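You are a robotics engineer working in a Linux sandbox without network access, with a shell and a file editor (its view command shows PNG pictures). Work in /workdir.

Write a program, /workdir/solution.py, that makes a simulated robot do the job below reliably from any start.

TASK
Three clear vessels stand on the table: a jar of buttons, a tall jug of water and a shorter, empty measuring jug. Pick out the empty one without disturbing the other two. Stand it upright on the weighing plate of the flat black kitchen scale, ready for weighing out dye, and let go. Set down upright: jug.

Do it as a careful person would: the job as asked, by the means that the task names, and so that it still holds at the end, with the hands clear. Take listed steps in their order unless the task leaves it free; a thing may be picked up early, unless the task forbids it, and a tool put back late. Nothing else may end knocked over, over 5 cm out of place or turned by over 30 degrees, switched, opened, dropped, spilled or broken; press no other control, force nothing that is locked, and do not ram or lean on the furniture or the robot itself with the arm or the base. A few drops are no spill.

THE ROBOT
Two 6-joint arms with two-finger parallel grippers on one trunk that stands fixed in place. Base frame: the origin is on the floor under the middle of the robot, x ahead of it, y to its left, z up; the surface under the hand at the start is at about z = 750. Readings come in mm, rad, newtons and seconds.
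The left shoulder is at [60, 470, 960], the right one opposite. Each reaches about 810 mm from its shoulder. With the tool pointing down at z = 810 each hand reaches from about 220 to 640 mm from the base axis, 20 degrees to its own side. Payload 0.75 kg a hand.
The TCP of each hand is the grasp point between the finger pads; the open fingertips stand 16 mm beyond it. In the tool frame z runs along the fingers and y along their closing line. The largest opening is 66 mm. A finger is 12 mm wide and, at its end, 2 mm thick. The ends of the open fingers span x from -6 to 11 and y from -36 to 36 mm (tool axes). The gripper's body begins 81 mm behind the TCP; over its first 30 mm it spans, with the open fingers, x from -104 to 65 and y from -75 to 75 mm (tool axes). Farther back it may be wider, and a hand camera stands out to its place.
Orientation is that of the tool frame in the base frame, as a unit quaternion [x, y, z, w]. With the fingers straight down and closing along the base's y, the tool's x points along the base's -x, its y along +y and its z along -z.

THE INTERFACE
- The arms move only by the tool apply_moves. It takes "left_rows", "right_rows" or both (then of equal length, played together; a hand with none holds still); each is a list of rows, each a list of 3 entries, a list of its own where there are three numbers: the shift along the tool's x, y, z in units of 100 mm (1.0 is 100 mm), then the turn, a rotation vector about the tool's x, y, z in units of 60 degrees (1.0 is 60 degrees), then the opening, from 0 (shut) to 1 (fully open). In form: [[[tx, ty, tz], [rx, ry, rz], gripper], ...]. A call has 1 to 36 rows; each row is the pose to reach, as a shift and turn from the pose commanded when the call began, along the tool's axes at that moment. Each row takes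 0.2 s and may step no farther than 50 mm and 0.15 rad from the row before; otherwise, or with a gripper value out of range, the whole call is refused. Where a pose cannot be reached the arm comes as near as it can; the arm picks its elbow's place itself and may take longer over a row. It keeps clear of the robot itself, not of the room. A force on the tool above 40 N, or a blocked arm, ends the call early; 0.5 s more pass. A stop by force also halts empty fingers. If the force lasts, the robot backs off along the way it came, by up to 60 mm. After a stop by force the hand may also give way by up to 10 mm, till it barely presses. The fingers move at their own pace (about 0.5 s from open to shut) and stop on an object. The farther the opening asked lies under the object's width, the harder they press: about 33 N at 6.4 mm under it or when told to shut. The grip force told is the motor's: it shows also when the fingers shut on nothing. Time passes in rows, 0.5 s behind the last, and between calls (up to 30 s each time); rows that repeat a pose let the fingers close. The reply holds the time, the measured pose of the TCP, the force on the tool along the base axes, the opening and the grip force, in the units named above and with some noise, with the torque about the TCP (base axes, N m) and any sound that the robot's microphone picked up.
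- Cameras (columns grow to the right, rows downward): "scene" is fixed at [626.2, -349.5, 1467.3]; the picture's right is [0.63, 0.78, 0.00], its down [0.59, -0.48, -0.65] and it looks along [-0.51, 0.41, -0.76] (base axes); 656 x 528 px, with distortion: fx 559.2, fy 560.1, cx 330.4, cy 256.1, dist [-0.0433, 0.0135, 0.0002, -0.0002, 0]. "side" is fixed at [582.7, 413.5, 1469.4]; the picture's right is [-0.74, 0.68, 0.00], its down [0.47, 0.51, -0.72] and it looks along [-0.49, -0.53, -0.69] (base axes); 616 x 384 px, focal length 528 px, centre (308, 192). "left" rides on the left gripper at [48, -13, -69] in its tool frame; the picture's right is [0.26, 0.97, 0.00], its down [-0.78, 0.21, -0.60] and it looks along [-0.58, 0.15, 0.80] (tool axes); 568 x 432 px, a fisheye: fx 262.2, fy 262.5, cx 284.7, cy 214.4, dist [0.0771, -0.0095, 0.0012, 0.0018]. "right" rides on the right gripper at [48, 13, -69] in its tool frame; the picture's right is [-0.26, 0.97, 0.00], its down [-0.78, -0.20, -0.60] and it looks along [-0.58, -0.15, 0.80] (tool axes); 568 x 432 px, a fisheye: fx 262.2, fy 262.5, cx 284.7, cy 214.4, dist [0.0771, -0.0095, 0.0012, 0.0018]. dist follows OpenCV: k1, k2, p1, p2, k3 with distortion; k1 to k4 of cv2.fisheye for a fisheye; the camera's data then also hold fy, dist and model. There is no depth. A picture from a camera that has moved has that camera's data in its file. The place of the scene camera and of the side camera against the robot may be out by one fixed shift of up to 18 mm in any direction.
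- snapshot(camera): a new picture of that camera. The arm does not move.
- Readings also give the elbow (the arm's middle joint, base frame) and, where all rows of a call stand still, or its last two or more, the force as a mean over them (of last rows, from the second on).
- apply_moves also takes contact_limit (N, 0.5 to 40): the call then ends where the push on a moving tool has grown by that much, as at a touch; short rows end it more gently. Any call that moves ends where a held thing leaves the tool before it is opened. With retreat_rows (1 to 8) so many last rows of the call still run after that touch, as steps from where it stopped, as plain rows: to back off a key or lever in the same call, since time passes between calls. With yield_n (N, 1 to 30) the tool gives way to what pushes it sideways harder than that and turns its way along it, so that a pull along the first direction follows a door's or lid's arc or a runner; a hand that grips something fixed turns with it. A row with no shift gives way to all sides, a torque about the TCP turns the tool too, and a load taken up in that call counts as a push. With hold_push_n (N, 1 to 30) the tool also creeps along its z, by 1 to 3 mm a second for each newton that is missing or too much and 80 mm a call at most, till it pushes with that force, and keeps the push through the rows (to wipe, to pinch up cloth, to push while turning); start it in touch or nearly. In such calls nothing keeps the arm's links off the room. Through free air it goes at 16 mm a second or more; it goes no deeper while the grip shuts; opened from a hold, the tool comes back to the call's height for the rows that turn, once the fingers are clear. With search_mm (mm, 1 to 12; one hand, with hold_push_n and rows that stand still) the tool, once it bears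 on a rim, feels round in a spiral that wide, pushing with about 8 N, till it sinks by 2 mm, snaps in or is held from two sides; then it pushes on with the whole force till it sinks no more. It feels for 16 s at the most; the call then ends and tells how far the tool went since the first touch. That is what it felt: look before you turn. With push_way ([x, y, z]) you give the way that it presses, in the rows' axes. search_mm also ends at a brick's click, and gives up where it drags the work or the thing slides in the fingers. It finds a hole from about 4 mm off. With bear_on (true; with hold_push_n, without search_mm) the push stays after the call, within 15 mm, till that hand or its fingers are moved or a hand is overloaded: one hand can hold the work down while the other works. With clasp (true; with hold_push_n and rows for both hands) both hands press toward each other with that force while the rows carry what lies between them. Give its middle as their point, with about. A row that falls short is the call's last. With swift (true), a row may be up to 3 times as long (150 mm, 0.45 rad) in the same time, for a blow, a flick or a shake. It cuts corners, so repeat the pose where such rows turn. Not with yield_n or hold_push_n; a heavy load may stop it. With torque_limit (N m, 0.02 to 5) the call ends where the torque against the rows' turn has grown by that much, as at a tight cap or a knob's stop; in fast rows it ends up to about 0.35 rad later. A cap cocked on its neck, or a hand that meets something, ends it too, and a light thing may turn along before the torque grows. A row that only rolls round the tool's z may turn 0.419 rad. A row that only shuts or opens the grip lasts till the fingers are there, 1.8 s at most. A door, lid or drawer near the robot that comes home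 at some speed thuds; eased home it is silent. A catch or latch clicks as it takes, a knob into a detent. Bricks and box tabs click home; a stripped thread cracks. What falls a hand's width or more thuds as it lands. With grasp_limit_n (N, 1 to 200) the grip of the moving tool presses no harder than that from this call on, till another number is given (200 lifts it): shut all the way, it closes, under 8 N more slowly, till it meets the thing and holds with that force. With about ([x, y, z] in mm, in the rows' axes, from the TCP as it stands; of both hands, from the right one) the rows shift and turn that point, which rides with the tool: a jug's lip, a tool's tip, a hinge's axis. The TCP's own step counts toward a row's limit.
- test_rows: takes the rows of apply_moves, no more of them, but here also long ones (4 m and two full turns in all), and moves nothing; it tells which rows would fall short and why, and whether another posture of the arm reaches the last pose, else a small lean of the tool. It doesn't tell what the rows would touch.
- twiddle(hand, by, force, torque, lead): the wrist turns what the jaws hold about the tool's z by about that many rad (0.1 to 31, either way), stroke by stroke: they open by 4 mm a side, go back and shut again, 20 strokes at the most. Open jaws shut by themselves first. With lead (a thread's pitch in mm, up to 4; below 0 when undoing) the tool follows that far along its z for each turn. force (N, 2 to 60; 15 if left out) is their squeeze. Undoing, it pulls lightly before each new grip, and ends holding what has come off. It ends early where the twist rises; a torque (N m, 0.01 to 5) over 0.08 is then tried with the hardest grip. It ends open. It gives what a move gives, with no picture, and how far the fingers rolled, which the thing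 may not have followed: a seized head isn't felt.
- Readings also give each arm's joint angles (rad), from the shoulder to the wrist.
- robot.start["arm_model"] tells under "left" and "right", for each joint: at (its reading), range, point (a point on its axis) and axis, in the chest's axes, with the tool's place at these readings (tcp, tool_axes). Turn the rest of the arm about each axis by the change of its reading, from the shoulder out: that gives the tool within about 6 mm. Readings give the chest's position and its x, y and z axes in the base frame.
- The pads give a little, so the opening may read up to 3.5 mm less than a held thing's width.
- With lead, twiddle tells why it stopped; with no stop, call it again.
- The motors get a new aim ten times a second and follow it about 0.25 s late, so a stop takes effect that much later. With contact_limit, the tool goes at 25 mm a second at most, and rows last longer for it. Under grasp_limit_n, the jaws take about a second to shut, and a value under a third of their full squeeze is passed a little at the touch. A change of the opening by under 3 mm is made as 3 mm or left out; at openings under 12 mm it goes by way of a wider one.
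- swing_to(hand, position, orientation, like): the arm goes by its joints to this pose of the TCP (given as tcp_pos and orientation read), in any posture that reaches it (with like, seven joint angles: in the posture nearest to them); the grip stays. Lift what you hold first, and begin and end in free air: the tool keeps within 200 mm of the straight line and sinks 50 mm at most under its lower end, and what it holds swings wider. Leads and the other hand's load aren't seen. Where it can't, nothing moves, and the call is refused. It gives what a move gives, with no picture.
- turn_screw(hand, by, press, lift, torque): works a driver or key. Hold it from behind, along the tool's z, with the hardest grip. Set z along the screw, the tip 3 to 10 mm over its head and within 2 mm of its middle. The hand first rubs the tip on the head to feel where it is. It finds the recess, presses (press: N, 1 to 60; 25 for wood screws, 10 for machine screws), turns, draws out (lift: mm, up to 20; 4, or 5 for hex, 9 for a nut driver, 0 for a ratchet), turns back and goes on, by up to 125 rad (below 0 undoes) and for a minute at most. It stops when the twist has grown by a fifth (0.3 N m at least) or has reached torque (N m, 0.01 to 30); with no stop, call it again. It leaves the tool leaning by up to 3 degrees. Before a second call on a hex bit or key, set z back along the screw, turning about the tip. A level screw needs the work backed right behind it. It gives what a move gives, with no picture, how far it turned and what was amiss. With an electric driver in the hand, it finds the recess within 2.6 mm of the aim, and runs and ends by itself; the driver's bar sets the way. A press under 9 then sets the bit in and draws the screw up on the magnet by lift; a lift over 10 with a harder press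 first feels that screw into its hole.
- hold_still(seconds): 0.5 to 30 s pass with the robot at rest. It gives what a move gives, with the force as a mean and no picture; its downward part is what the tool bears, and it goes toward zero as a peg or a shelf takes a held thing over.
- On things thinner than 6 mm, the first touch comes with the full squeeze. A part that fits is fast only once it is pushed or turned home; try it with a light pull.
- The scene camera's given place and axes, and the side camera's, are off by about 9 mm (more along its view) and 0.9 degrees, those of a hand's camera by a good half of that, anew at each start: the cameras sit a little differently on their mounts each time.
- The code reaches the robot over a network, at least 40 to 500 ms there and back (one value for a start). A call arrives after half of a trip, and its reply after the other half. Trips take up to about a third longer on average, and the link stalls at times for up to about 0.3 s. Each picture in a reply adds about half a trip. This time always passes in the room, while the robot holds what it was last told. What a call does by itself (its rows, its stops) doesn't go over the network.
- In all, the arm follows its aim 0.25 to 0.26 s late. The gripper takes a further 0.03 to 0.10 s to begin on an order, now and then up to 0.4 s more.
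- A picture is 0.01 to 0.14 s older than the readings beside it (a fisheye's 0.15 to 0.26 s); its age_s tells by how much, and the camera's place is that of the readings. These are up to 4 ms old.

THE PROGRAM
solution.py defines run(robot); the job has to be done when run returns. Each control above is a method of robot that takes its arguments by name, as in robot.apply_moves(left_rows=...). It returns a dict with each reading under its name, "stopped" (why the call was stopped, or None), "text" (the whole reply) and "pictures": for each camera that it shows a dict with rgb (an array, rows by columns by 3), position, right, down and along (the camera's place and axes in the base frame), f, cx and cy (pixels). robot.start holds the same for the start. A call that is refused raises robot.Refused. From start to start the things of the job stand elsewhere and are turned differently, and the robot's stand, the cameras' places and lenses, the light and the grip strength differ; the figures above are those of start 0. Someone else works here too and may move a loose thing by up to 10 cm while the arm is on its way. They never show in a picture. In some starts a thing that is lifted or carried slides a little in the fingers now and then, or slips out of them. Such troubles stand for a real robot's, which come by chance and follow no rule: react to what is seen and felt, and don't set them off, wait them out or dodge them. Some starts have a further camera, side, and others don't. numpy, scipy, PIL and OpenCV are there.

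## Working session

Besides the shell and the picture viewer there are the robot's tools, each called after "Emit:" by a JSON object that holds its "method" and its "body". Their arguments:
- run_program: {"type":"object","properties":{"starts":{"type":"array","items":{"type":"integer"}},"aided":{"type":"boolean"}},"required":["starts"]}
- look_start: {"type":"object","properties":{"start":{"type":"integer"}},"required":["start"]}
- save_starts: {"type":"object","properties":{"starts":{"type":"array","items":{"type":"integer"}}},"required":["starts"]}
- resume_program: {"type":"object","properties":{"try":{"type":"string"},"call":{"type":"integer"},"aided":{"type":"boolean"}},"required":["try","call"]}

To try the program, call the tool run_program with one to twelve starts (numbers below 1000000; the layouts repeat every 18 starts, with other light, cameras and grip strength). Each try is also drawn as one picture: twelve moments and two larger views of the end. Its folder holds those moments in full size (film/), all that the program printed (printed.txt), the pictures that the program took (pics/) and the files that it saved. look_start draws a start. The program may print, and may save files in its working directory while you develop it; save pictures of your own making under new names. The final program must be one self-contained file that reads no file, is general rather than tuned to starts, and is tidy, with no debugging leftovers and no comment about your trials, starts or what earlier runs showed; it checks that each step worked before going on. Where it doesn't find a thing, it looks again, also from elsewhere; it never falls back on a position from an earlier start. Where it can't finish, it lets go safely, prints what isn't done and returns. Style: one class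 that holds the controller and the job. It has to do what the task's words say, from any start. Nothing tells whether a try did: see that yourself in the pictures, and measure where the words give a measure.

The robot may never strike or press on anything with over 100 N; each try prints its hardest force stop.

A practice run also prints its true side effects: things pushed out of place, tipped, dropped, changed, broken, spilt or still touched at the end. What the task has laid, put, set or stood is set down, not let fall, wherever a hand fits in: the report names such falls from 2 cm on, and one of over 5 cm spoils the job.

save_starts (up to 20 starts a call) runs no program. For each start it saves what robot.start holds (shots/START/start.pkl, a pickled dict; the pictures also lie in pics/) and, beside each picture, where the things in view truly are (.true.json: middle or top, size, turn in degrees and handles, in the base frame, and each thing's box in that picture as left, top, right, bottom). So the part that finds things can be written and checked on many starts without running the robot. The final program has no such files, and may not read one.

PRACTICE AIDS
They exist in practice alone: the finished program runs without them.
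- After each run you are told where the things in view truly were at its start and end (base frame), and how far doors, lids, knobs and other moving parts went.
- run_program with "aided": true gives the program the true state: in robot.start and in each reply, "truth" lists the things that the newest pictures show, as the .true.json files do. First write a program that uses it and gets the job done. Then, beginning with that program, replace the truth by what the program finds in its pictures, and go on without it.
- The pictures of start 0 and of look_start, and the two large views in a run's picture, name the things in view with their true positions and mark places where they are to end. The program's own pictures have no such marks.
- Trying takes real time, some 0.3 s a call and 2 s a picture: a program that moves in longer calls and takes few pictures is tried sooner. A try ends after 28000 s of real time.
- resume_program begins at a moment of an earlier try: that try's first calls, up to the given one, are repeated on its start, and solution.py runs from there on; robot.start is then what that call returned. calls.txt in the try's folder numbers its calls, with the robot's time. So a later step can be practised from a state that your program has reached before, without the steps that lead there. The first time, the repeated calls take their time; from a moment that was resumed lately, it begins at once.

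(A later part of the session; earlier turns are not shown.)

```bash
cd /workdir && cat part_job.py
```

```text
# -------------------------------------------------------------------------------------------------
# The left hand carries the jug by its wall, one finger inside and one outside, halfway between
# handle and spout.  Its fingers point along a heading, tilted forward from straight down.
# -------------------------------------------------------------------------------------------------
SHOULDER = np.array([60.0, 470.0, 960.0])
ARM_LINK = 303.0  # the length of the upper arm and of the forearm
WRIST_BACK = 200.0  # from the TCP to the wrist's middle
EASY_REACH = 555.0  # from shoulder to wrist; farther out the arm sags and feels false forces
EASY_BEND = 13.0  # degrees; with a straighter wrist the arm may stall
GRIP_DEPTH, GRIP_RADIUS, WALL_LEAN = 20.0, 57.5, 4.0
HOVER = 45.0  # of the jug's foot over the plate, while it is lined up
MARGIN = 30.0  # the gap that a plan tries to keep to everything

# Balls (x, y, z, radius) in the tool's axes that enclose the hand.
HAND_BODY = [(0, 52, -100, 28), (0, -52, -100, 28), (0, 0, -105, 38), (48, -13, -75, 20),
             (-78, 0, -105, 32), (0, 0, -150, 40), (0, 0, -WRIST_BACK, 48)]
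OPEN_HAND, SHUT_HAND = (
    np.array(HAND_BODY + [(0, side * (gap + y), z, radius) for side in (-1, 1)
                          for y, z, radius in ((1, 8, 8), (12, -35, 16), (22, -72, 22))], float)
    for gap in (33, 2))


def tool_turn(heading, tilt, lean=0.0):
    """The tool's orientation(s); lean rolls it about the heading."""
    angles = np.stack(np.broadcast_arrays(heading, lean, 180.0 - tilt), axis=-1)
    return Rotation.from_euler("ZXY", angles, degrees=True)


def pinch_pose(foot, heading, tilt):
    """The TCP and the tool's orientation for pinching the wall of a jug with its foot here."""
    ahead = 3 + 10 * np.tan(np.radians(tilt))
    return (foot + (JUG_HEIGHT - GRIP_DEPTH) * UP + GRIP_RADIUS * bearing(heading - 90)
            + ahead * bearing(heading), tool_turn(heading, tilt, WALL_LEAN))


def drawn_back(position, turn, far):
    """A pose on the line by which open fingers come down to this one; at 1 they clear the rim."""
    return position + np.multiply.outer(far, 54 * UP + 42 * np.cross(UP, turn.apply([0, 1, 0]))), turn


def reach_and_bend(positions, turns):
    """Over these poses, the wrist's greatest distance from the shoulder and its least bend."""
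    fingers = turns.apply(UP)
    span = positions - WRIST_BACK * fingers - SHOULDER
    reach = np.linalg.norm(span, axis=1)
    slope = np.arcsin(span[:, 2] / reach) - np.arccos(np.minimum(reach / 2 / ARM_LINK, 1))
    forearm = bearing(azimuth(span.T)) * np.cos(slope)[:, None] + np.outer(np.sin(slope), UP)
    return reach.max(), np.degrees(np.arccos((forearm * fingers).sum(axis=1).max()))


def balls_at(hand, positions, turns):
    """Middles and radii of a hand's balls over one or more poses."""
    middles = hand[:, :3] @ turns.as_matrix().swapaxes(-1, -2) + positions[..., None, :]
    return middles.reshape(-1, 3), np.resize(hand[:, 3], middles.size // 3)


def gap_between(balls, posts):
    """The least distance from balls to upright cylinders given as (x, y, top, radius)."""
    middles, radii = balls
    beside = np.linalg.norm(middles[:, None, :2] - posts[:, :2], axis=2) - posts[:, 3]
    above = middles[:, None, 2] - posts[:, 2]
    outside = np.hypot(np.maximum(beside, 0), np.maximum(above, 0))
    return ((outside + np.minimum(np.maximum(beside, above), 0)).min(axis=1) - radii).min()


def post(pose, height, radius, out=0.0):
    """An upright cylinder at a thing's axis or that far out toward its handle."""
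    return [*(pose[:3] + out * bearing(pose[5]) + height * UP), radius]


def route(start, jar, goal, radius, lift):
    """Places for the jug's foot, low round the side of the jar that is away from the robot."""
    first, last = azimuth(start - jar), azimuth(goal - jar)
    angles = np.linspace(first, last, int(abs(first - last) / 25) + 2)[1:-1]
    feet = np.vstack([start, jar + radius * bearing(angles), goal + HOVER * UP])
    feet[:-1, 2] = TABLE_Z + lift
    return feet


def headings_along(feet, heading, tilt):
    """Headings that turn, step by step, to those that spare the arm's reach the most."""
    aside = np.degrees(np.arctan2(GRIP_RADIUS, WRIST_BACK * np.sin(np.radians(tilt))))
    headings = [heading]
    for foot in feet[1:]:
        best = azimuth(foot - SHOULDER) - aside
        headings.append(np.clip(best, headings[-1] - 22, headings[-1] + 22))
    return np.array(headings)


def plate_of(scale):
    """The pose of the middle of a scale's weighing plate."""
    return np.r_[placed(scale, np.array([PLATE_OFFSET, 0, SCALE_HEIGHT])), scale[3:]]


def plan_carry(things, shunned):
    """The grasp and the route that best keep clear of the other vessels and within reach.

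    Headings near those in shunned count as poor.  Returns None if every way would touch something.
    """
    jug, jar, pitcher = things["jug"], things["jar"], things["pitcher"]
    plate = plate_of(things["scale"])[:3]
    others = np.array([post(jar, JAR_HEIGHT, JAR_RADIUS), post(pitcher, PITCHER_HEIGHT, 63),
                       post(pitcher, PITCHER_HEIGHT, 22, 90)])
    handle = np.array([post(jug, JUG_HEIGHT, 16, 85)])
    best = SimpleNamespace(cost=np.inf, gap=-np.inf)
    for heading, tilt in product(np.arange(-135.0, 31, 5), np.arange(15.0, 51, 5)):
        off_middle = abs(abs(wrap(heading - 90 - jug[5])) - 90)
        if off_middle > 50:
            continue
        pinch = pinch_pose(jug[:3], heading, tilt)
        gaps = [gap_between(balls_at(OPEN_HAND, *drawn_back(*pinch, np.arange(0, 2.3, 0.4))), others),
                gap_between(balls_at(OPEN_HAND, *pinch), handle) + 10]
        fixed = (0.05 * off_middle ** 2 + 30 * max(off_middle - 35, 0) + 0.01 * (heading + 60) ** 2
                 + 0.02 * tilt ** 2 + sum(400 for h in shunned if abs(h - heading) < 15))
        for radius, lift in product((160, 170, 180), (55, 70, 85)):
            feet = route(jug[:3], jar[:3], plate, radius, lift)
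            headings = headings_along(feet, heading, tilt)
            path = np.column_stack([feet, headings])
            path = np.vstack([*np.linspace(path[1:], path[:-1], 3, endpoint=False),
                              [*plate, headings[-1]]])
            poses = pinch_pose(path[:, :3], path[:, 3], tilt)
            grips = path[:, :3] + 85 * bearing(path[:, 3] + jug[5] - heading)
            carried = [gap_between(balls_at(SHUT_HAND, *poses), others),
                       gap_between((path[:, :3], JUG_RADIUS), others) + 10,
                       gap_between((grips, 16), others) + 10]
            reach, bend = reach_and_bend(*poses)
            cost = (fixed + sum(max(MARGIN - gap, 0) ** 2 for gap in gaps + carried)
                    + 0.4 * max(reach - EASY_REACH, 0) ** 2 + 10 * max(EASY_BEND - bend, 0) ** 2
                    + lift + 0.5 * radius)
            if cost < best.cost:
                best = SimpleNamespace(cost=cost, gap=min(gaps + carried), tilt=tilt, feet=feet,
                                       headings=headings, reach=reach, bend=bend)
    return best if best.gap > 0 else None


class Setback(Exception):
    """A step did not work out; the job starts over from looking."""


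class JugToScale:
    """Finds the empty measuring jug and stands it on the kitchen scale's weighing plate."""

    ATTEMPTS = 7
    LOOKS = 5  # at the jug while it hangs over the plate
    TABLE = np.array([385.0, 125.0, TABLE_Z, 0, 0, 0]), (235, 525, 180)  # the part that is searched
    # Places (x, y, z, heading, tilt) to look down from: two for the left hand, one for the right.
    LOOKOUTS = [[(300, 390, 1150, 0, 0), (290, 210, 1150, 0, 0), (290, -100, 1150, 0, 0)],
                [(370, 160, 1130, -20, 0), (340, 440, 1130, 20, 5), (330, -160, 1130, 20, 5)],
                [(240, 330, 1120, 15, 5), (400, 120, 1110, -45, 5), (240, -120, 1120, -15, 5)]]
    # Places (offset from the plate, heading, tilt) from which the right hand watches the plate.
    WATCH_POSTS = [((55, -150, 290), 115, 22), ((110, -125, 320), 135, 15), ((-30, -190, 340), 75, 10)]
    WELL_ON = 18.0  # from the plate's middle; up to here the jug's whole foot is on the plate

    def __init__(self, robot):
        self.robot = robot
        self.readings = robot.start
        self.fixed_cameras = [c for c in ("scene", "side") if c in robot.start["pictures"]]
        self.opening = {"left": 1.0, "right": 1.0}
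        self.empty_width = 0.0
        self.things = {}  # poses by name, as last seen
        self.shunned = []  # headings at which a pinch has failed
        self.missed = None  # where the jug was last thought to be, and not seen from close by
        self.grip = None  # the held jug's foot and its handle's direction, in the tool's axes

    # ---- moving ---------------------------------------------------------------------------------

    def pose(self, hand="left"):
        return (np.array(self.readings[f"{hand}_tcp_pos"]),
                Rotation.from_quat(self.readings[f"{hand}_orientation"]))

    def off(self, position, hand="left"):
        return np.linalg.norm(self.pose(hand)[0] - position)

    def move(self, position, turn, hand="left", step=25.0, **limits):
        """Go by what separates the measured pose from this one; False if the move was stopped."""
        here, facing = self.pose(hand)
        shift, swing = facing.inv().apply(position - here), (facing.inv() * turn).as_rotvec()
        count = int(min(max(np.linalg.norm(shift) / step, np.linalg.norm(swing) / 0.1), 33)) + 1
        rows = [[(part * shift / 100).tolist(), (part * swing * 3 / np.pi).tolist(), self.opening[hand]]
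                for part in [*np.linspace(0, 1, count + 1)[1:], 1.0]]
        self.readings = self.robot.apply_moves(**{f"{hand}_rows": rows}, **limits)
        return not self.readings["stopped"]

    def reach(self, position, turn, hand="left", within=8.0, step=25.0):
        """Move, and make up for what the soft joints leave over; False if the pose isn't reached."""
        for _ in range(3):
            self.move(position, turn, hand, step)
            askew = (self.pose(hand)[1].inv() * turn).magnitude()
            if self.off(position, hand) < within and askew < 0.07:
                return True
        return False

        self.opening["left"] = opening
        self.readings = self.robot.apply_moves(left_rows=[[[0, 0, 0], [0, 0, 0], opening]] * 3)

    def holding(self):
        return self.opening["left"] == 0 and self.readings["left_width"] > self.empty_width + 0.8

    def check_hold(self):
        if not self.holding():
            raise Setback("the jug slipped out of the fingers")

    def held_jug(self):
        """The pose of the held jug, by the arm's readings."""
        here, facing = self.pose()
        foot, handle = facing.apply(self.grip)
        return np.r_[here + foot, 0, 0, azimuth(handle)]

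    # ---- looking --------------------------------------------------------------------------------

    def view(self, camera):
        picture = self.robot.snapshot(camera=camera)["pictures"][camera]
        return make_view(picture, camera not in self.fixed_cameras)

    def view_from(self, hand, x, y, z, heading, tilt):
        self.reach(np.array([x, y, z], float), tool_turn(heading, tilt), hand, within=25)
        return self.view(hand)

    def recognise(self, views):
        """The sightings of the scale and of the three vessels, by name."""
        scale = find(views, "scale", *self.TABLE)
        found = {"scale": scale, "jug": []}
        if scale:
            top = np.r_[scale[0].pose[:2], TABLE_Z + SCALE_HEIGHT, 0, 0, 0]
            found["jug"] = max(find(views, "jug", *self.TABLE, taken=[top]),
                               find(views, "jug on black", top, (90, 90, 180)), key=evidence)
        for name in ("jar", "pitcher"):
            taken = [group[0].pose for other, group in found.items() if group and other != "scale"]
            found[name] = find(views, name, *self.TABLE, taken=taken)
        return found

    def survey(self):
        """Find the scale and the three vessels, from further places as long as one is missing."""
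        views = []
        for *left, right in self.LOOKOUTS:
            views += [self.view_from("left", *place) for place in left]
            views.append(self.view("right") if self.things else self.view_from("right", *right))
            views += [self.view(camera) for camera in self.fixed_cameras]
            found = self.recognise(views)
            if all(found.values()):
                self.things = fit_together(found, {})
                return
        raise Setback("not seen standing: " + ", ".join(n for n in found if not found[n]))

    def watch_scale(self, offset, heading, tilt):
        """Set the right hand's camera where it sees the plate from the side."""
        plate = plate_of(self.things["scale"])[:3]
        self.reach(plate + offset, tool_turn(heading, tilt), "right", within=20)

    def jug_under_hand(self, least_score):
        """The jug's pose in the left hand's own reckoning; None unless it stands still close by."""
        jug = self.things["jug"]
        found = candidates(self.view("left"), "jug's rim", jug, (40, 40, 15))
        if not found or found[0].score < least_score:
            return None
        seen = track(self.view("left"), found[0].name, found[0].pose, found[0].fix)
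        if seen.score < 0.85 * found[0].score or apart(seen.pose, found[0].pose) > 8:
            return None
        from_camera = self.pose()[0] - seen.view.position
        error = placed(seen.fix, from_camera) - from_camera
        return np.r_[seen.pose[:2] - error[:2], jug[2:]]

    def held_jug_and_plate(self):
        """The poses of the held jug and of the plate, from the same pictures; None if unseen."""
        views = [self.view(camera) for camera in ("right", *self.fixed_cameras)]
        found = {"scale": find(views, "scale", self.things["scale"], (130, 130, 30)),
                 "jug": find(views, "jug on black", self.held_jug(), (55, 55, 18), spread=HELD)}
        found = {name: [s for s in group if s.score > SURE] for name, group in found.items()}
        if not all(found.values()):
            return None
        poses = fit_together(found, {"jug": HELD})
        return poses["jug"], plate_of(poses["scale"])

    # ---- the job --------------------------------------------------------------------------------

    def approach(self, plan):
        """Come down to just over the jug's rim, steering by the hand's camera.

        A jug that is not seen as surveyed may have been moved, and is surveyed again; if it then
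        stands where it stood, the approach goes on with what the camera does show.
        """
        surveyed = self.things["jug"]
        confirmed = self.missed is not None and apart(self.missed, surveyed) < 20
        for far, leeway, trust in ((2.2, 35, 1.0), (1.35, 20, 0.5)):
            jug = self.things["jug"]
            pinch = pinch_pose(jug[:3], plan.headings[0], plan.tilt)
            if not self.reach(*drawn_back(*pinch, far), within=12):
                self.shunned.append(plan.headings[0])
                raise Setback("the hand did not get over the rim")
            seen = self.jug_under_hand(CHANCE if confirmed else SURE)
            if seen is not None and apart(seen, jug) < leeway:
                self.things["jug"] = jug + trust * (seen - jug)
            elif not confirmed:
                self.missed = surveyed
                raise Setback("the jug is not seen where it stood")
        plan.feet[0, :2] = self.things["jug"][:2]

    def pinch(self, plan):
        """Slide the open fingers down over the rim and shut them on the wall."""
        jug = self.things["jug"]
        position, turn = pinch_pose(jug[:3], plan.headings[0], plan.tilt)
        self.shunned.append(plan.headings[0])
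        for _ in range(2):
            if self.off(position) > 5:
                self.move(position, turn, step=8, contact_limit=15)
        if self.off(position) > 12:
            raise Setback("the fingers did not get down over the rim")
        self.set_grip(0.0)
        if not self.holding():
            raise Setback("the fingers shut on nothing")
        self.shunned.pop()
        self.grip = turn.inv().apply([jug[:3] - self.pose()[0], bearing(jug[5])])

    def carry(self, plan):
        """Follow the route; if the arm can't, take the jug back to where it came from."""
        poses = [pinch_pose(*stop, plan.tilt) for stop in zip(plan.feet, plan.headings)]
        for index, pose in enumerate(poses):
            self.reach(*pose, within=14, step=15)
            self.check_hold()
            if self.off(pose[0]) > 30:
                for passed in poses[:index][::-1]:
                    self.reach(*passed, within=14, step=15)
                self.shunned.append(plan.headings[0])
                raise Setback("the arm could not follow the route")

    def centre(self):
        """Hold the jug level over the plate's middle; returns the way left from its foot to there.

        The wrist has play, so small errors are left alone, the more so after a first correction.
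        """
        most_off, most_tip = 7, 4.5
        for look in range(1, self.LOOKS + 1):
            seen = self.held_jug_and_plate()
            if seen is None:
                self.watch_scale(*self.WATCH_POSTS[look % len(self.WATCH_POSTS)])
                continue
            jug, plate = seen
            tip = jug[3:5] * (np.hypot(*jug[3:5]) > most_tip)
            if look == self.LOOKS or (apart(jug, plate) < most_off and not tip.any()):
                return plate[:3] - jug[:3]
            here, facing = self.pose()
            level = Rotation.from_rotvec([*-tip, 0], degrees=True)
            self.reach(plate[:3] + HOVER * UP + level.apply(here - jug[:3]), level * facing,
                       within=5, step=10)
            self.check_hold()
            most_off, most_tip = 10, 7
        return (plate_of(self.things["scale"])[2] - self.held_jug()[2]) * UP

    def set_down(self, way):
        """Lower the jug, by about this way, till the hand no longer follows its command down.

        Friction in the joints holds the hand up at first, and may do so again while it is high.
        """
        here, facing = self.pose()
        touch, lag = here + np.clip(way, [-10, -10, -np.inf], 10), -35.0
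        while self.holding():
            z = self.pose()[0][2]
            height = z - touch[2]
            if lag > (6 if height < 20 else 30) or height < -40:
                self.move(self.pose()[0] + lag * UP, self.pose()[1])
                return
            step = np.clip(height / 2.5, 4, 10)
            self.move(np.r_[touch[:2], z - step], facing, step=6)
            sunk = z - self.pose()[0][2]
            lag = 0.0 if sunk > 0.6 * step else lag + step - sunk

    def withdraw(self):
        """Open the fingers and take the hand up and back from whatever it is at."""
        self.set_grip(1.0)
        here, facing = self.pose()
        if here[2] < TABLE_Z + PITCHER_HEIGHT + 100:
            self.reach(here + 60 * UP, facing, within=12, step=15)
            self.reach(*drawn_back(here + 60 * UP, facing, 1.2), within=15)

    def jug_is_on_plate(self):
        jug, plate = self.things["jug"], plate_of(self.things["scale"])
        return apart(jug, plate) < self.WELL_ON

    def move_jug(self):
        plan = plan_carry(self.things, self.shunned)
        if plan is None:
            raise Setback("the jug can't be taken without touching another vessel")
        self.watch_scale(*self.WATCH_POSTS[0])
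        self.approach(plan)
        self.pinch(plan)
        self.carry(plan)
        self.set_down(self.centre())

    def run(self):
        self.set_grip(0.0)
        self.empty_width = self.readings["left_width"]
        self.set_grip(1.0)
        for attempts_left in range(self.ATTEMPTS, -1, -1):
            try:
                self.survey()
                if self.jug_is_on_plate():
                    print("Done: the empty jug stands on the weighing plate.")
                    return
                if attempts_left:
                    self.move_jug()
            except Setback as setback:
                print(f"Setback: {setback}.")
                if self.holding():
                    self.set_down((TABLE_Z - self.held_jug()[2]) * UP)
            self.withdraw()
        print("Not done: the empty jug is not seen standing on the weighing plate.")


def run(robot):
    JugToScale(robot).run()
```

```bash
cd /workdir && cat part_vision.py
```

```text
from copy import copy
from itertools import product
from types import SimpleNamespace

import cv2
import numpy as np
from scipy import fft
from scipy.ndimage import gaussian_filter1d
from scipy.spatial.transform import Rotation

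TABLE_Z = 750.0
UP = np.array([0.0, 0.0, 1.0])


def bearing(degrees):
    angle = np.radians(degrees)
    return np.stack([np.cos(angle), np.sin(angle), np.zeros_like(angle)], axis=-1)


def azimuth(vector):
    return np.degrees(np.arctan2(vector[1], vector[0]))


def wrap(degrees):
    return (degrees + 180) % 360 - 180


def apart(a, b):
    return float(np.hypot(a[0] - b[0], a[1] - b[1]))


# -------------------------------------------------------------------------------------------------
# Things (mm).  A pose is [x, y, z, tip about x, tip about y, yaw]: the middle of a thing's foot
# and three angles in degrees.  Handles lie along a thing's +x, spouts and the display at its -x.
# Edges run anticlockwise round what they enclose.
# -------------------------------------------------------------------------------------------------
JUG_HEIGHT, JUG_RADIUS = 145.0, 58.7
JAR_HEIGHT, JAR_RADIUS = 180.0, 50.0
PITCHER_HEIGHT, PITCHER_RADIUS = 210.0, 60.0
SCALE_HEIGHT, PLATE_OFFSET = 18.0, 18.0


def turn_of(pose):
    tip = cv2.Rodrigues(np.radians([pose[3], pose[4], 0.0]))[0]
    return tip @ cv2.Rodrigues(np.radians([0.0, 0.0, pose[5]]))[0]


def upright(pose):
    return pose * [1, 1, 1, 0, 0, 1]


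def placed(pose, points):
    return points @ turn_of(pose).T + pose[:3]


def ring(radius, z, spout=0.0, arc=(0, 360)):
    """A level circle or arc, drawn out to a spout at -x."""
    angle = np.arange(arc[0], arc[1] + 1, 3)
    return bearing(angle) * (radius + spout * np.exp(-((angle[:, None] - 180) / 18) ** 2)) + z * UP


def rounded_box(length, width, corner, z, x=0.0):
    """A level rectangle with round corners."""
    half = np.array([length / 2 - corner, width / 2 - corner, 0])
    arcs = [ring(corner, z, arc=(a, a + 90)) + half * np.sign(bearing(a + 45))
            for a in range(0, 360, 90)]
    return np.vstack([*arcs, arcs[0][:1]]) + [x, 0, 0]


def edges(*lines, look="pale", signed=True, faint=1.0):
    """Edges that stand out in the named edge field, counting half at the strength faint.

    Signed edges count only where the field rises toward their inside.
    """
    return SimpleNamespace(lines=lines, look=look, order=1 if signed else 2, faint=faint)


def shape(top, lower=None, wall=None, lid=0.0, yaw_step=360, cell=2.0, levels=(-1.3, 0, 1.3)):
    """What a thing shows: level edges at its top and lower down, and the sides of its wall.

    wall holds a (radius, z) near its foot and near its top; lid is the depth of an opaque top.
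    It is sought at every yaw_step, on a grid of this cell, and with the camera's height taken to
    be off by each of levels times its usual error.
    """
    return SimpleNamespace(top=top, lower=lower, wall=wall, lid=lid, yaw_step=yaw_step, cell=cell,
                           levels=np.array(levels))


JUG_STRAP = np.array([(61, -10, 140), (94, -10, 140)])
JUG_RIM = edges(ring(JUG_RADIUS, JUG_HEIGHT, 11.5), JUG_STRAP, JUG_STRAP * [1, -1, 1], signed=False)
JUG_WALL = [(49.5, 5), (57.5, 135)]
SHAPES = {
    "jug": shape(JUG_RIM, edges(ring(48, 3)), JUG_WALL, yaw_step=15),
    "jug on black": shape(edges(*JUG_RIM.lines, look="light", signed=False),
                          edges(ring(49.5, 3), look="light"), JUG_WALL, yaw_step=15,
                          levels=(-2.6, -1.3, 0, 1.3, 2.6)),
    "jug's rim": shape(edges(JUG_RIM.lines[0], signed=False, faint=0.5), None,
                       [(53.5, 70), (57.8, 138)], yaw_step=15, cell=1.5,
                       levels=np.linspace(-2.5, 2.5, 7)),
    "jar": shape(edges(ring(49, JAR_HEIGHT - 2), look="light"), lid=21),
    "pitcher": shape(edges(ring(51, PITCHER_HEIGHT, 12), look="light", signed=False),
                     edges(ring(53, 80), signed=False), [(59, 30), (51, 190)], yaw_step=20),
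    "scale": shape(edges(rounded_box(218, 168, 16, SCALE_HEIGHT), look="dark"),
                   edges(rounded_box(26, 60, 1, SCALE_HEIGHT, -87), look="light", faint=3),
                   yaw_step=6, cell=4.0, levels=[0]),
}

# How far poses and cameras may be from what is expected of them (mm and degrees).
STANDING = np.array([200, 200, 0.5, 0.1, 0.1, 10])
HELD = np.array([200, 200, 8, 7, 7, 10])
HAND_CAMERA = np.array([6, 6, 6, 2.5, 2.5, 3.0])
FIXED_CAMERA = np.array([14, 14, 16, 0.8, 0.8, 0.6])
CHANCE = 0.38  # what a sighting may well score on mere clutter
SURE = 0.46  # what a sighting has to score to be trusted by itself


# -------------------------------------------------------------------------------------------------
# Pictures.  A view's fix is the shift and turn, laid out like a pose, that takes the camera from
# where it is said to be to where it truly is.
# -------------------------------------------------------------------------------------------------
def edge_fields(rgb):
    """Gradients of how pale, how dark and how light a picture is.

    A clear wall hardly changes the brightness of the wood behind it, but it makes it paler; wood
    in shadow is nearly as dark as a black thing, but stays red.
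    """
    colours = np.log(cv2.GaussianBlur(rgb.astype(np.float32), (0, 0), 1.1) + 10)
    mixes = {"pale": (-60, -80, 150), "dark": (-80, -10, 50), "light": (20, 20, 40)}
    return {look: np.dstack([cv2.Sobel(colours @ np.float32(mix), -1, k, 1 - k, scale=1 / 8)
                             for k in (1, 0)]) for look, mix in mixes.items()}


def make_view(picture, on_hand):
    u, _, vt = np.linalg.svd(np.array([picture[k] for k in ("right", "down", "along")], float).T)
    return SimpleNamespace(picture=picture, axes=u @ vt, position=np.array(picture["position"]),
                           edges=edge_fields(picture["rgb"]),
                           spread=HAND_CAMERA if on_hand else FIXED_CAMERA)


def project(view, points, fix=np.zeros(6)):
    """Pixels of base-frame points."""
    picture = view.picture
    local = (points - view.position - fix[:3]) @ (turn_of(fix) @ view.axes)
    x, y, z = local[..., 0], local[..., 1], local[..., 2]
    if picture.get("model") == "fisheye":
        radius = np.hypot(x, y) + 1e-9
        theta = np.minimum(np.arctan2(radius, z), 1.6)
        gain = theta * np.polyval(np.r_[picture["dist"][::-1], 1], theta ** 2) / radius
        x, y = x * gain, y * gain
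    else:
        k1, k2, p1, p2, k3 = picture.get("dist", np.zeros(5))
        x, y = x / np.maximum(z, 1), y / np.maximum(z, 1)
        r2 = np.minimum(x * x + y * y, 1.5)
        gain = 1 + r2 * (k1 + r2 * (k2 + r2 * k3))
        x, y = (x * gain + 2 * p1 * x * y + p2 * (r2 + 2 * x * x),
                y * gain + 2 * p2 * x * y + p1 * (r2 + 2 * y * y))
    return np.stack([picture["f"] * x + picture["cx"],
                     picture.get("fy", picture["f"]) * y + picture["cy"]], axis=-1)


def sample(image, pixels):
    pixels = np.clip(pixels, -10, 5000).astype(np.float32)
    return cv2.remap(image, pixels[..., 0], pixels[..., 1], cv2.INTER_LINEAR)


def evenly(line, measure, spacing):
    """Points and unit tangents along a line, evenly spaced along measure, an image of it."""
    run = np.r_[0, np.cumsum(np.linalg.norm(np.diff(measure, axis=0), axis=1))]
    knots = np.linspace(0, run[-1], int(np.clip(run[-1] / spacing, 1, 400)) + 1)
    even = np.column_stack([np.interp(knots, run, line[:, i]) for i in range(3)])
    step = np.diff(even, axis=0)
    return even[:-1] + step / 2, step / (np.linalg.norm(step, axis=1, keepdims=True) + 1e-9)


def correlate(view, part, yaws, grid, cell):
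    """How well level edges fit a picture, by yaw and by place on a grid in their plane."""
    points, tangents = (np.vstack(p) for p in zip(*[evenly(line, line, cell) for line in part.lines]))
    pixels = project(view, grid + UP * points[:, 2].mean())
    slope = sample(view.edges[part.look], pixels)
    size = np.linalg.norm(slope, axis=2)
    inward = sum(unit * (np.gradient(pixels, axis=axis) * slope).sum(axis=2)
                 for axis, unit in ((0, 1), (1, 1j)))
    field = size / (size + 2 * part.faint) * np.exp(1j * part.order * np.angle(inward))
    spectrum = fft.fft2(field.astype(np.complex64), [fft.next_fast_len(n) for n in size.shape])
    is_round = np.ptp(np.hypot(points[:, 0], points[:, 1])) < 1
    scores = []
    for turn in np.exp(1j * np.radians([0] if is_round else yaws)):
        spot = np.round((points[:, 0] + 1j * points[:, 1]) * turn / cell)
        kernel = np.zeros_like(spectrum)
        np.add.at(kernel, (spot.real.astype(int), spot.imag.astype(int)),
                  ((1j * tangents[:, 0] - tangents[:, 1]) * turn) ** part.order)
        scores.append(fft.ifft2(spectrum * fft.fft2(kernel).conj()).real / len(points))
    return np.array(scores)[:, :len(size), :size.shape[1]]


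def steps_within(span, step):
    return step * np.arange(-(span // step), span // step + 1)


def search(view, name, near, within, taken, spread):
    """The three likeliest poses of a thing within (x, y, yaw) of a pose, away from those taken.

    A camera that is a little askew makes an upright thing seem to tip, so the poses may tip.
    """
    form = SHAPES[name]
    top, lower, cell = form.top, form.lower, form.cell
    margin = np.linalg.norm(np.vstack(top.lines)[:, :2], axis=1).max() + 2 * cell
    xs, ys = (near[k] + steps_within(within[k] + margin, cell) for k in (0, 1))
    yaws = near[5] + steps_within(within[2], form.yaw_step)
    grid = np.dstack([*np.meshgrid(xs, ys, indexing="ij"), np.full((len(xs), len(ys)), near[2])])
    scores = correlate(view, top, yaws, grid, cell)
    below = correlate(view, lower, yaws, grid, cell) if lower else 0 * scores
    rise = top.lines[0][0, 2] - (lower or top).lines[0][0, 2]
    slack = int(rise * np.radians(2.8 * np.hypot(view.spread[3], spread[3])) / cell)
    window = np.ones((2 * slack + 1,) * 2, np.uint8)
    scores += 0.6 * np.array([cv2.dilate(level, window) for level in below])
    free = np.all(np.abs(grid[..., :2] - near[:2]) <= within[:2], axis=2)
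    for pose in taken:
        free &= np.linalg.norm(grid[..., :2] - pose[:2], axis=2) > 90
    scores[:, ~free] = -1
    poses, close = [], int(20 / cell)
    for _ in range(3):
        k, i, j = np.unravel_index(scores.argmax(), scores.shape)
        around = below[k % len(below), i - slack:i + slack + 1, j - slack:j + slack + 1]
        dx, dy = (np.array(np.unravel_index(around.argmax(), around.shape)) - slack) * cell
        tip = np.degrees(np.array([dy, -dx]) / max(rise, 1))
        poses.append(np.array([xs[i] + dx, ys[j] + dy, near[2], *tip, yaws[k]]))
        block = scores[:, i - close:i + close, j - close:j + close]
        block[np.abs(wrap(yaws[:len(block)] - yaws[k])) < 50] = -1
        block *= 0.85
    return poses


def shown_parts(view, form, pose):
    """A thing's groups of edges as they show from a camera's place."""
    eye = (view.position - pose[:3]) @ turn_of(pose)
    parts = [part for part in (form.top, form.lower) if part]
    if form.lid:
        rim = form.top.lines[0]
        facing = (rim - eye)[:, :2] * rim[:, :2]
        parts[0] = edges(rim - form.lid * UP * (facing.sum(axis=1, keepdims=True) < 0),
                         look=form.top.look)
    if form.wall:
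        (r0, z0), (r1, z1) = form.wall
        cosine = (r0 + (r1 - r0) * (eye[2] - z0) / (z1 - z0)) / np.hypot(*eye[:2])
        if cosine < 0.6:
            sides = bearing(azimuth(eye) + np.degrees(np.arccos(cosine)) * np.array([-1, 1]))
            parts.append(edges(*[np.linspace(r0 * out + z0 * UP, r1 * out + z1 * UP, 12)
                                 for out in sides], look="light", signed=False))
    return parts


def probe(seen, offsets):
    """Lay a sighting's edges over its picture, and look along their normals at these offsets.

    Returns, by edge point and offset, how well an edge there agrees (0 to 1) and its strength.
    """
    def image(points):
        return project(seen.view, placed(seen.pose, points), seen.fix)

    rows = []
    for index, part in enumerate(shown_parts(seen.view, SHAPES[seen.name], seen.pose)):
        points, tangents = (np.vstack(p) for p in
                            zip(*[evenly(line, image(line), 3.0) for line in part.lines]))
        pixels = image(points)
        normals = (image(points + 0.5 * tangents) - pixels)[:, ::-1] * [1, -1]
        normals /= np.linalg.norm(normals, axis=1, keepdims=True) + 1e-9
        slope = sample(seen.view.edges[part.look],
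                       pixels[:, None] + offsets[:, None] * normals[:, None])
        size = np.linalg.norm(slope, axis=2) + 1e-6
        aligned = np.maximum(((slope * normals[:, None]).sum(axis=2) / size) ** part.order, 0)
        rows.append((points, pixels, normals, np.full(len(points), index),
                     aligned ** (8 // part.order) * size / (size + part.faint), size / part.faint))
    seen.points, seen.pixels, seen.normals, seen.parts, clear, size = map(np.concatenate, zip(*rows))
    return clear, size


def adjust(sightings, expected, spreads, rounds=6):
    """Poses of things and fixes of views that together fit the sightings' matched edge points.

    expected and spreads hold, by name, each thing's likely pose and how far it may be from that.
    Returns the poses by name and the fixes by id of view.
    """
    views = {id(s.view): s.view for s in sightings}
    slot = {key: slice(6 * i, 6 * i + 6) for i, key in enumerate([*expected, *views])}
    prior = np.concatenate([*expected.values(), *[np.zeros(6) for _ in views]])
    stiffness = np.concatenate([*spreads.values(), *[v.spread for v in views.values()]]) ** -2.0
    state = prior.copy()
    for s in sightings[::-1]:
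        state[slot[s.name]], state[slot[id(s.view)]] = s.pose, s.fix
    for k in range(rounds):
        hessian, gradient = np.diag(stiffness), stiffness * (state - prior)
        for s in sightings:
            index = np.r_[slot[s.name], slot[id(s.view)]]
            misses = np.array([
                ((project(s.view, placed(x[:6], s.points), x[6:]) - s.pixels) * s.normals).sum(axis=1)
                for x in state[index] + np.vstack([np.zeros(12), 0.01 * np.eye(12)])])
            slope = (misses[1:] - misses[0]) / 0.01
            weight = s.weights / (1 + (misses[0] / (1.0 + 2.0 ** (rounds - 2 - k))) ** 2)
            hessian[np.ix_(index, index)] += slope * weight @ slope.T
            gradient[index] += slope @ (weight * misses[0])
        state -= np.linalg.solve(hessian, gradient)
    return {name: state[slot[name]] for name in expected}, {key: state[slot[key]] for key in views}


def track(view, name, pose, fix=np.zeros(6), spread=STANDING, reaches=(8, 5, 3, 2)):
    """Pull a thing's edges from a nearby pose onto those in the picture; returns the sighting."""
    seen = SimpleNamespace(view=view, name=name, pose=pose, fix=fix)
    for reach in reaches:
        offsets = np.arange(-reach, reach + 0.1, 0.25)
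        clear, size = probe(seen, offsets)
        clear = gaussian_filter1d(clear * np.minimum(size, 30) ** 0.3, 1.5, axis=0)
        best = (clear * np.exp(-0.25 * (offsets / reach) ** 2)).argmax(axis=1)
        seen.pixels += offsets[best, None] * seen.normals
        seen.weights = 0.5 * np.minimum(clear.max(axis=1), 1) ** 2
        poses, fixes = adjust([seen], {name: upright(pose)}, {name: spread}, rounds=3)
        seen.pose, seen.fix = poses[name], fixes[id(view)]
    seen.score = rate(copy(seen))
    return seen


def rate(seen):
    """From 0 to 1, how fully a picture bears out a sighting; each of its parts has to show."""
    clear, size = probe(seen, np.array([-4, -1, 0, 1, 4]))
    on, off = size[:, 1:4].max(axis=1), size[:, [0, 4]].mean(axis=1)
    clear = clear[:, 1:4].max(axis=1) * np.clip(4 * on / (on + off) - 1.6, 0, 1)
    counts = np.bincount(seen.parts)
    means = np.bincount(seen.parts, clear) / counts + 0.02
    seen.clear = clear
    return np.prod(means ** (counts / counts.sum())) - 0.004 * ((seen.fix / seen.view.spread) ** 2).sum()


def score_of(seen):
    return seen.score


def evidence(sightings):
    return sum(seen.score - CHANCE for seen in sightings)


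def candidates(view, name, near, within, taken=(), spread=STANDING):
    """Sightings of a thing in one view that are better than chance, best first."""
    found = []
    for level in SHAPES[name].levels:
        error = level * view.spread * [0, 0, 1, 0, 0, 0]
        found += [track(view, name, pose - error, -error, spread)
                  for pose in search(view, name, near + error, within, taken, spread)]
    return sorted((seen for seen in found if seen.score > CHANCE), key=score_of, reverse=True)


def best_turned(seen, span, spread):
    """The sighting at whichever yaw puts handle and spout best on the picture."""
    return max((track(seen.view, seen.name, seen.pose + [0, 0, 0, 0, 0, turn], seen.fix, spread)
                for turn in steps_within(span, 18)), key=score_of)


def find(views, name, near, within, taken=(), spread=STANDING):
    """The sightings, one a view and best first, of the place where the views most agree on a thing.

    The list is empty if no place stands out clearly enough from chance.
    """
    by_view = [candidates(view, name, near, within, taken, spread) for view in views]
    groups = [[seen for found in by_view for seen in
               [s for s in found if apart(s.pose, lead.pose) < 55][:1]]
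              for found in by_view for lead in found]
    best = max(groups, key=evidence, default=[])
    if evidence(best) < 0.12:
        return []
    if SHAPES[name].wall:
        best = [best_turned(seen, within[2], spread) for seen in best]
    best.sort(key=score_of, reverse=True)
    return [s for s in best if abs(wrap(s.pose[5] - best[0].pose[5])) < 25]


def fit_together(found, spreads):
    """The poses that fit all views' sightings of several things at once, keyed like found."""
    names = {key: group[0].name for key, group in found.items()}
    poses, _ = adjust([seen for group in found.values() for seen in group],
                      {names[key]: upright(found[key][0].pose) for key in found},
                      {names[key]: spreads.get(key, STANDING) for key in found}, rounds=8)
    return {key: poses[name] for key, name in names.items()}
```

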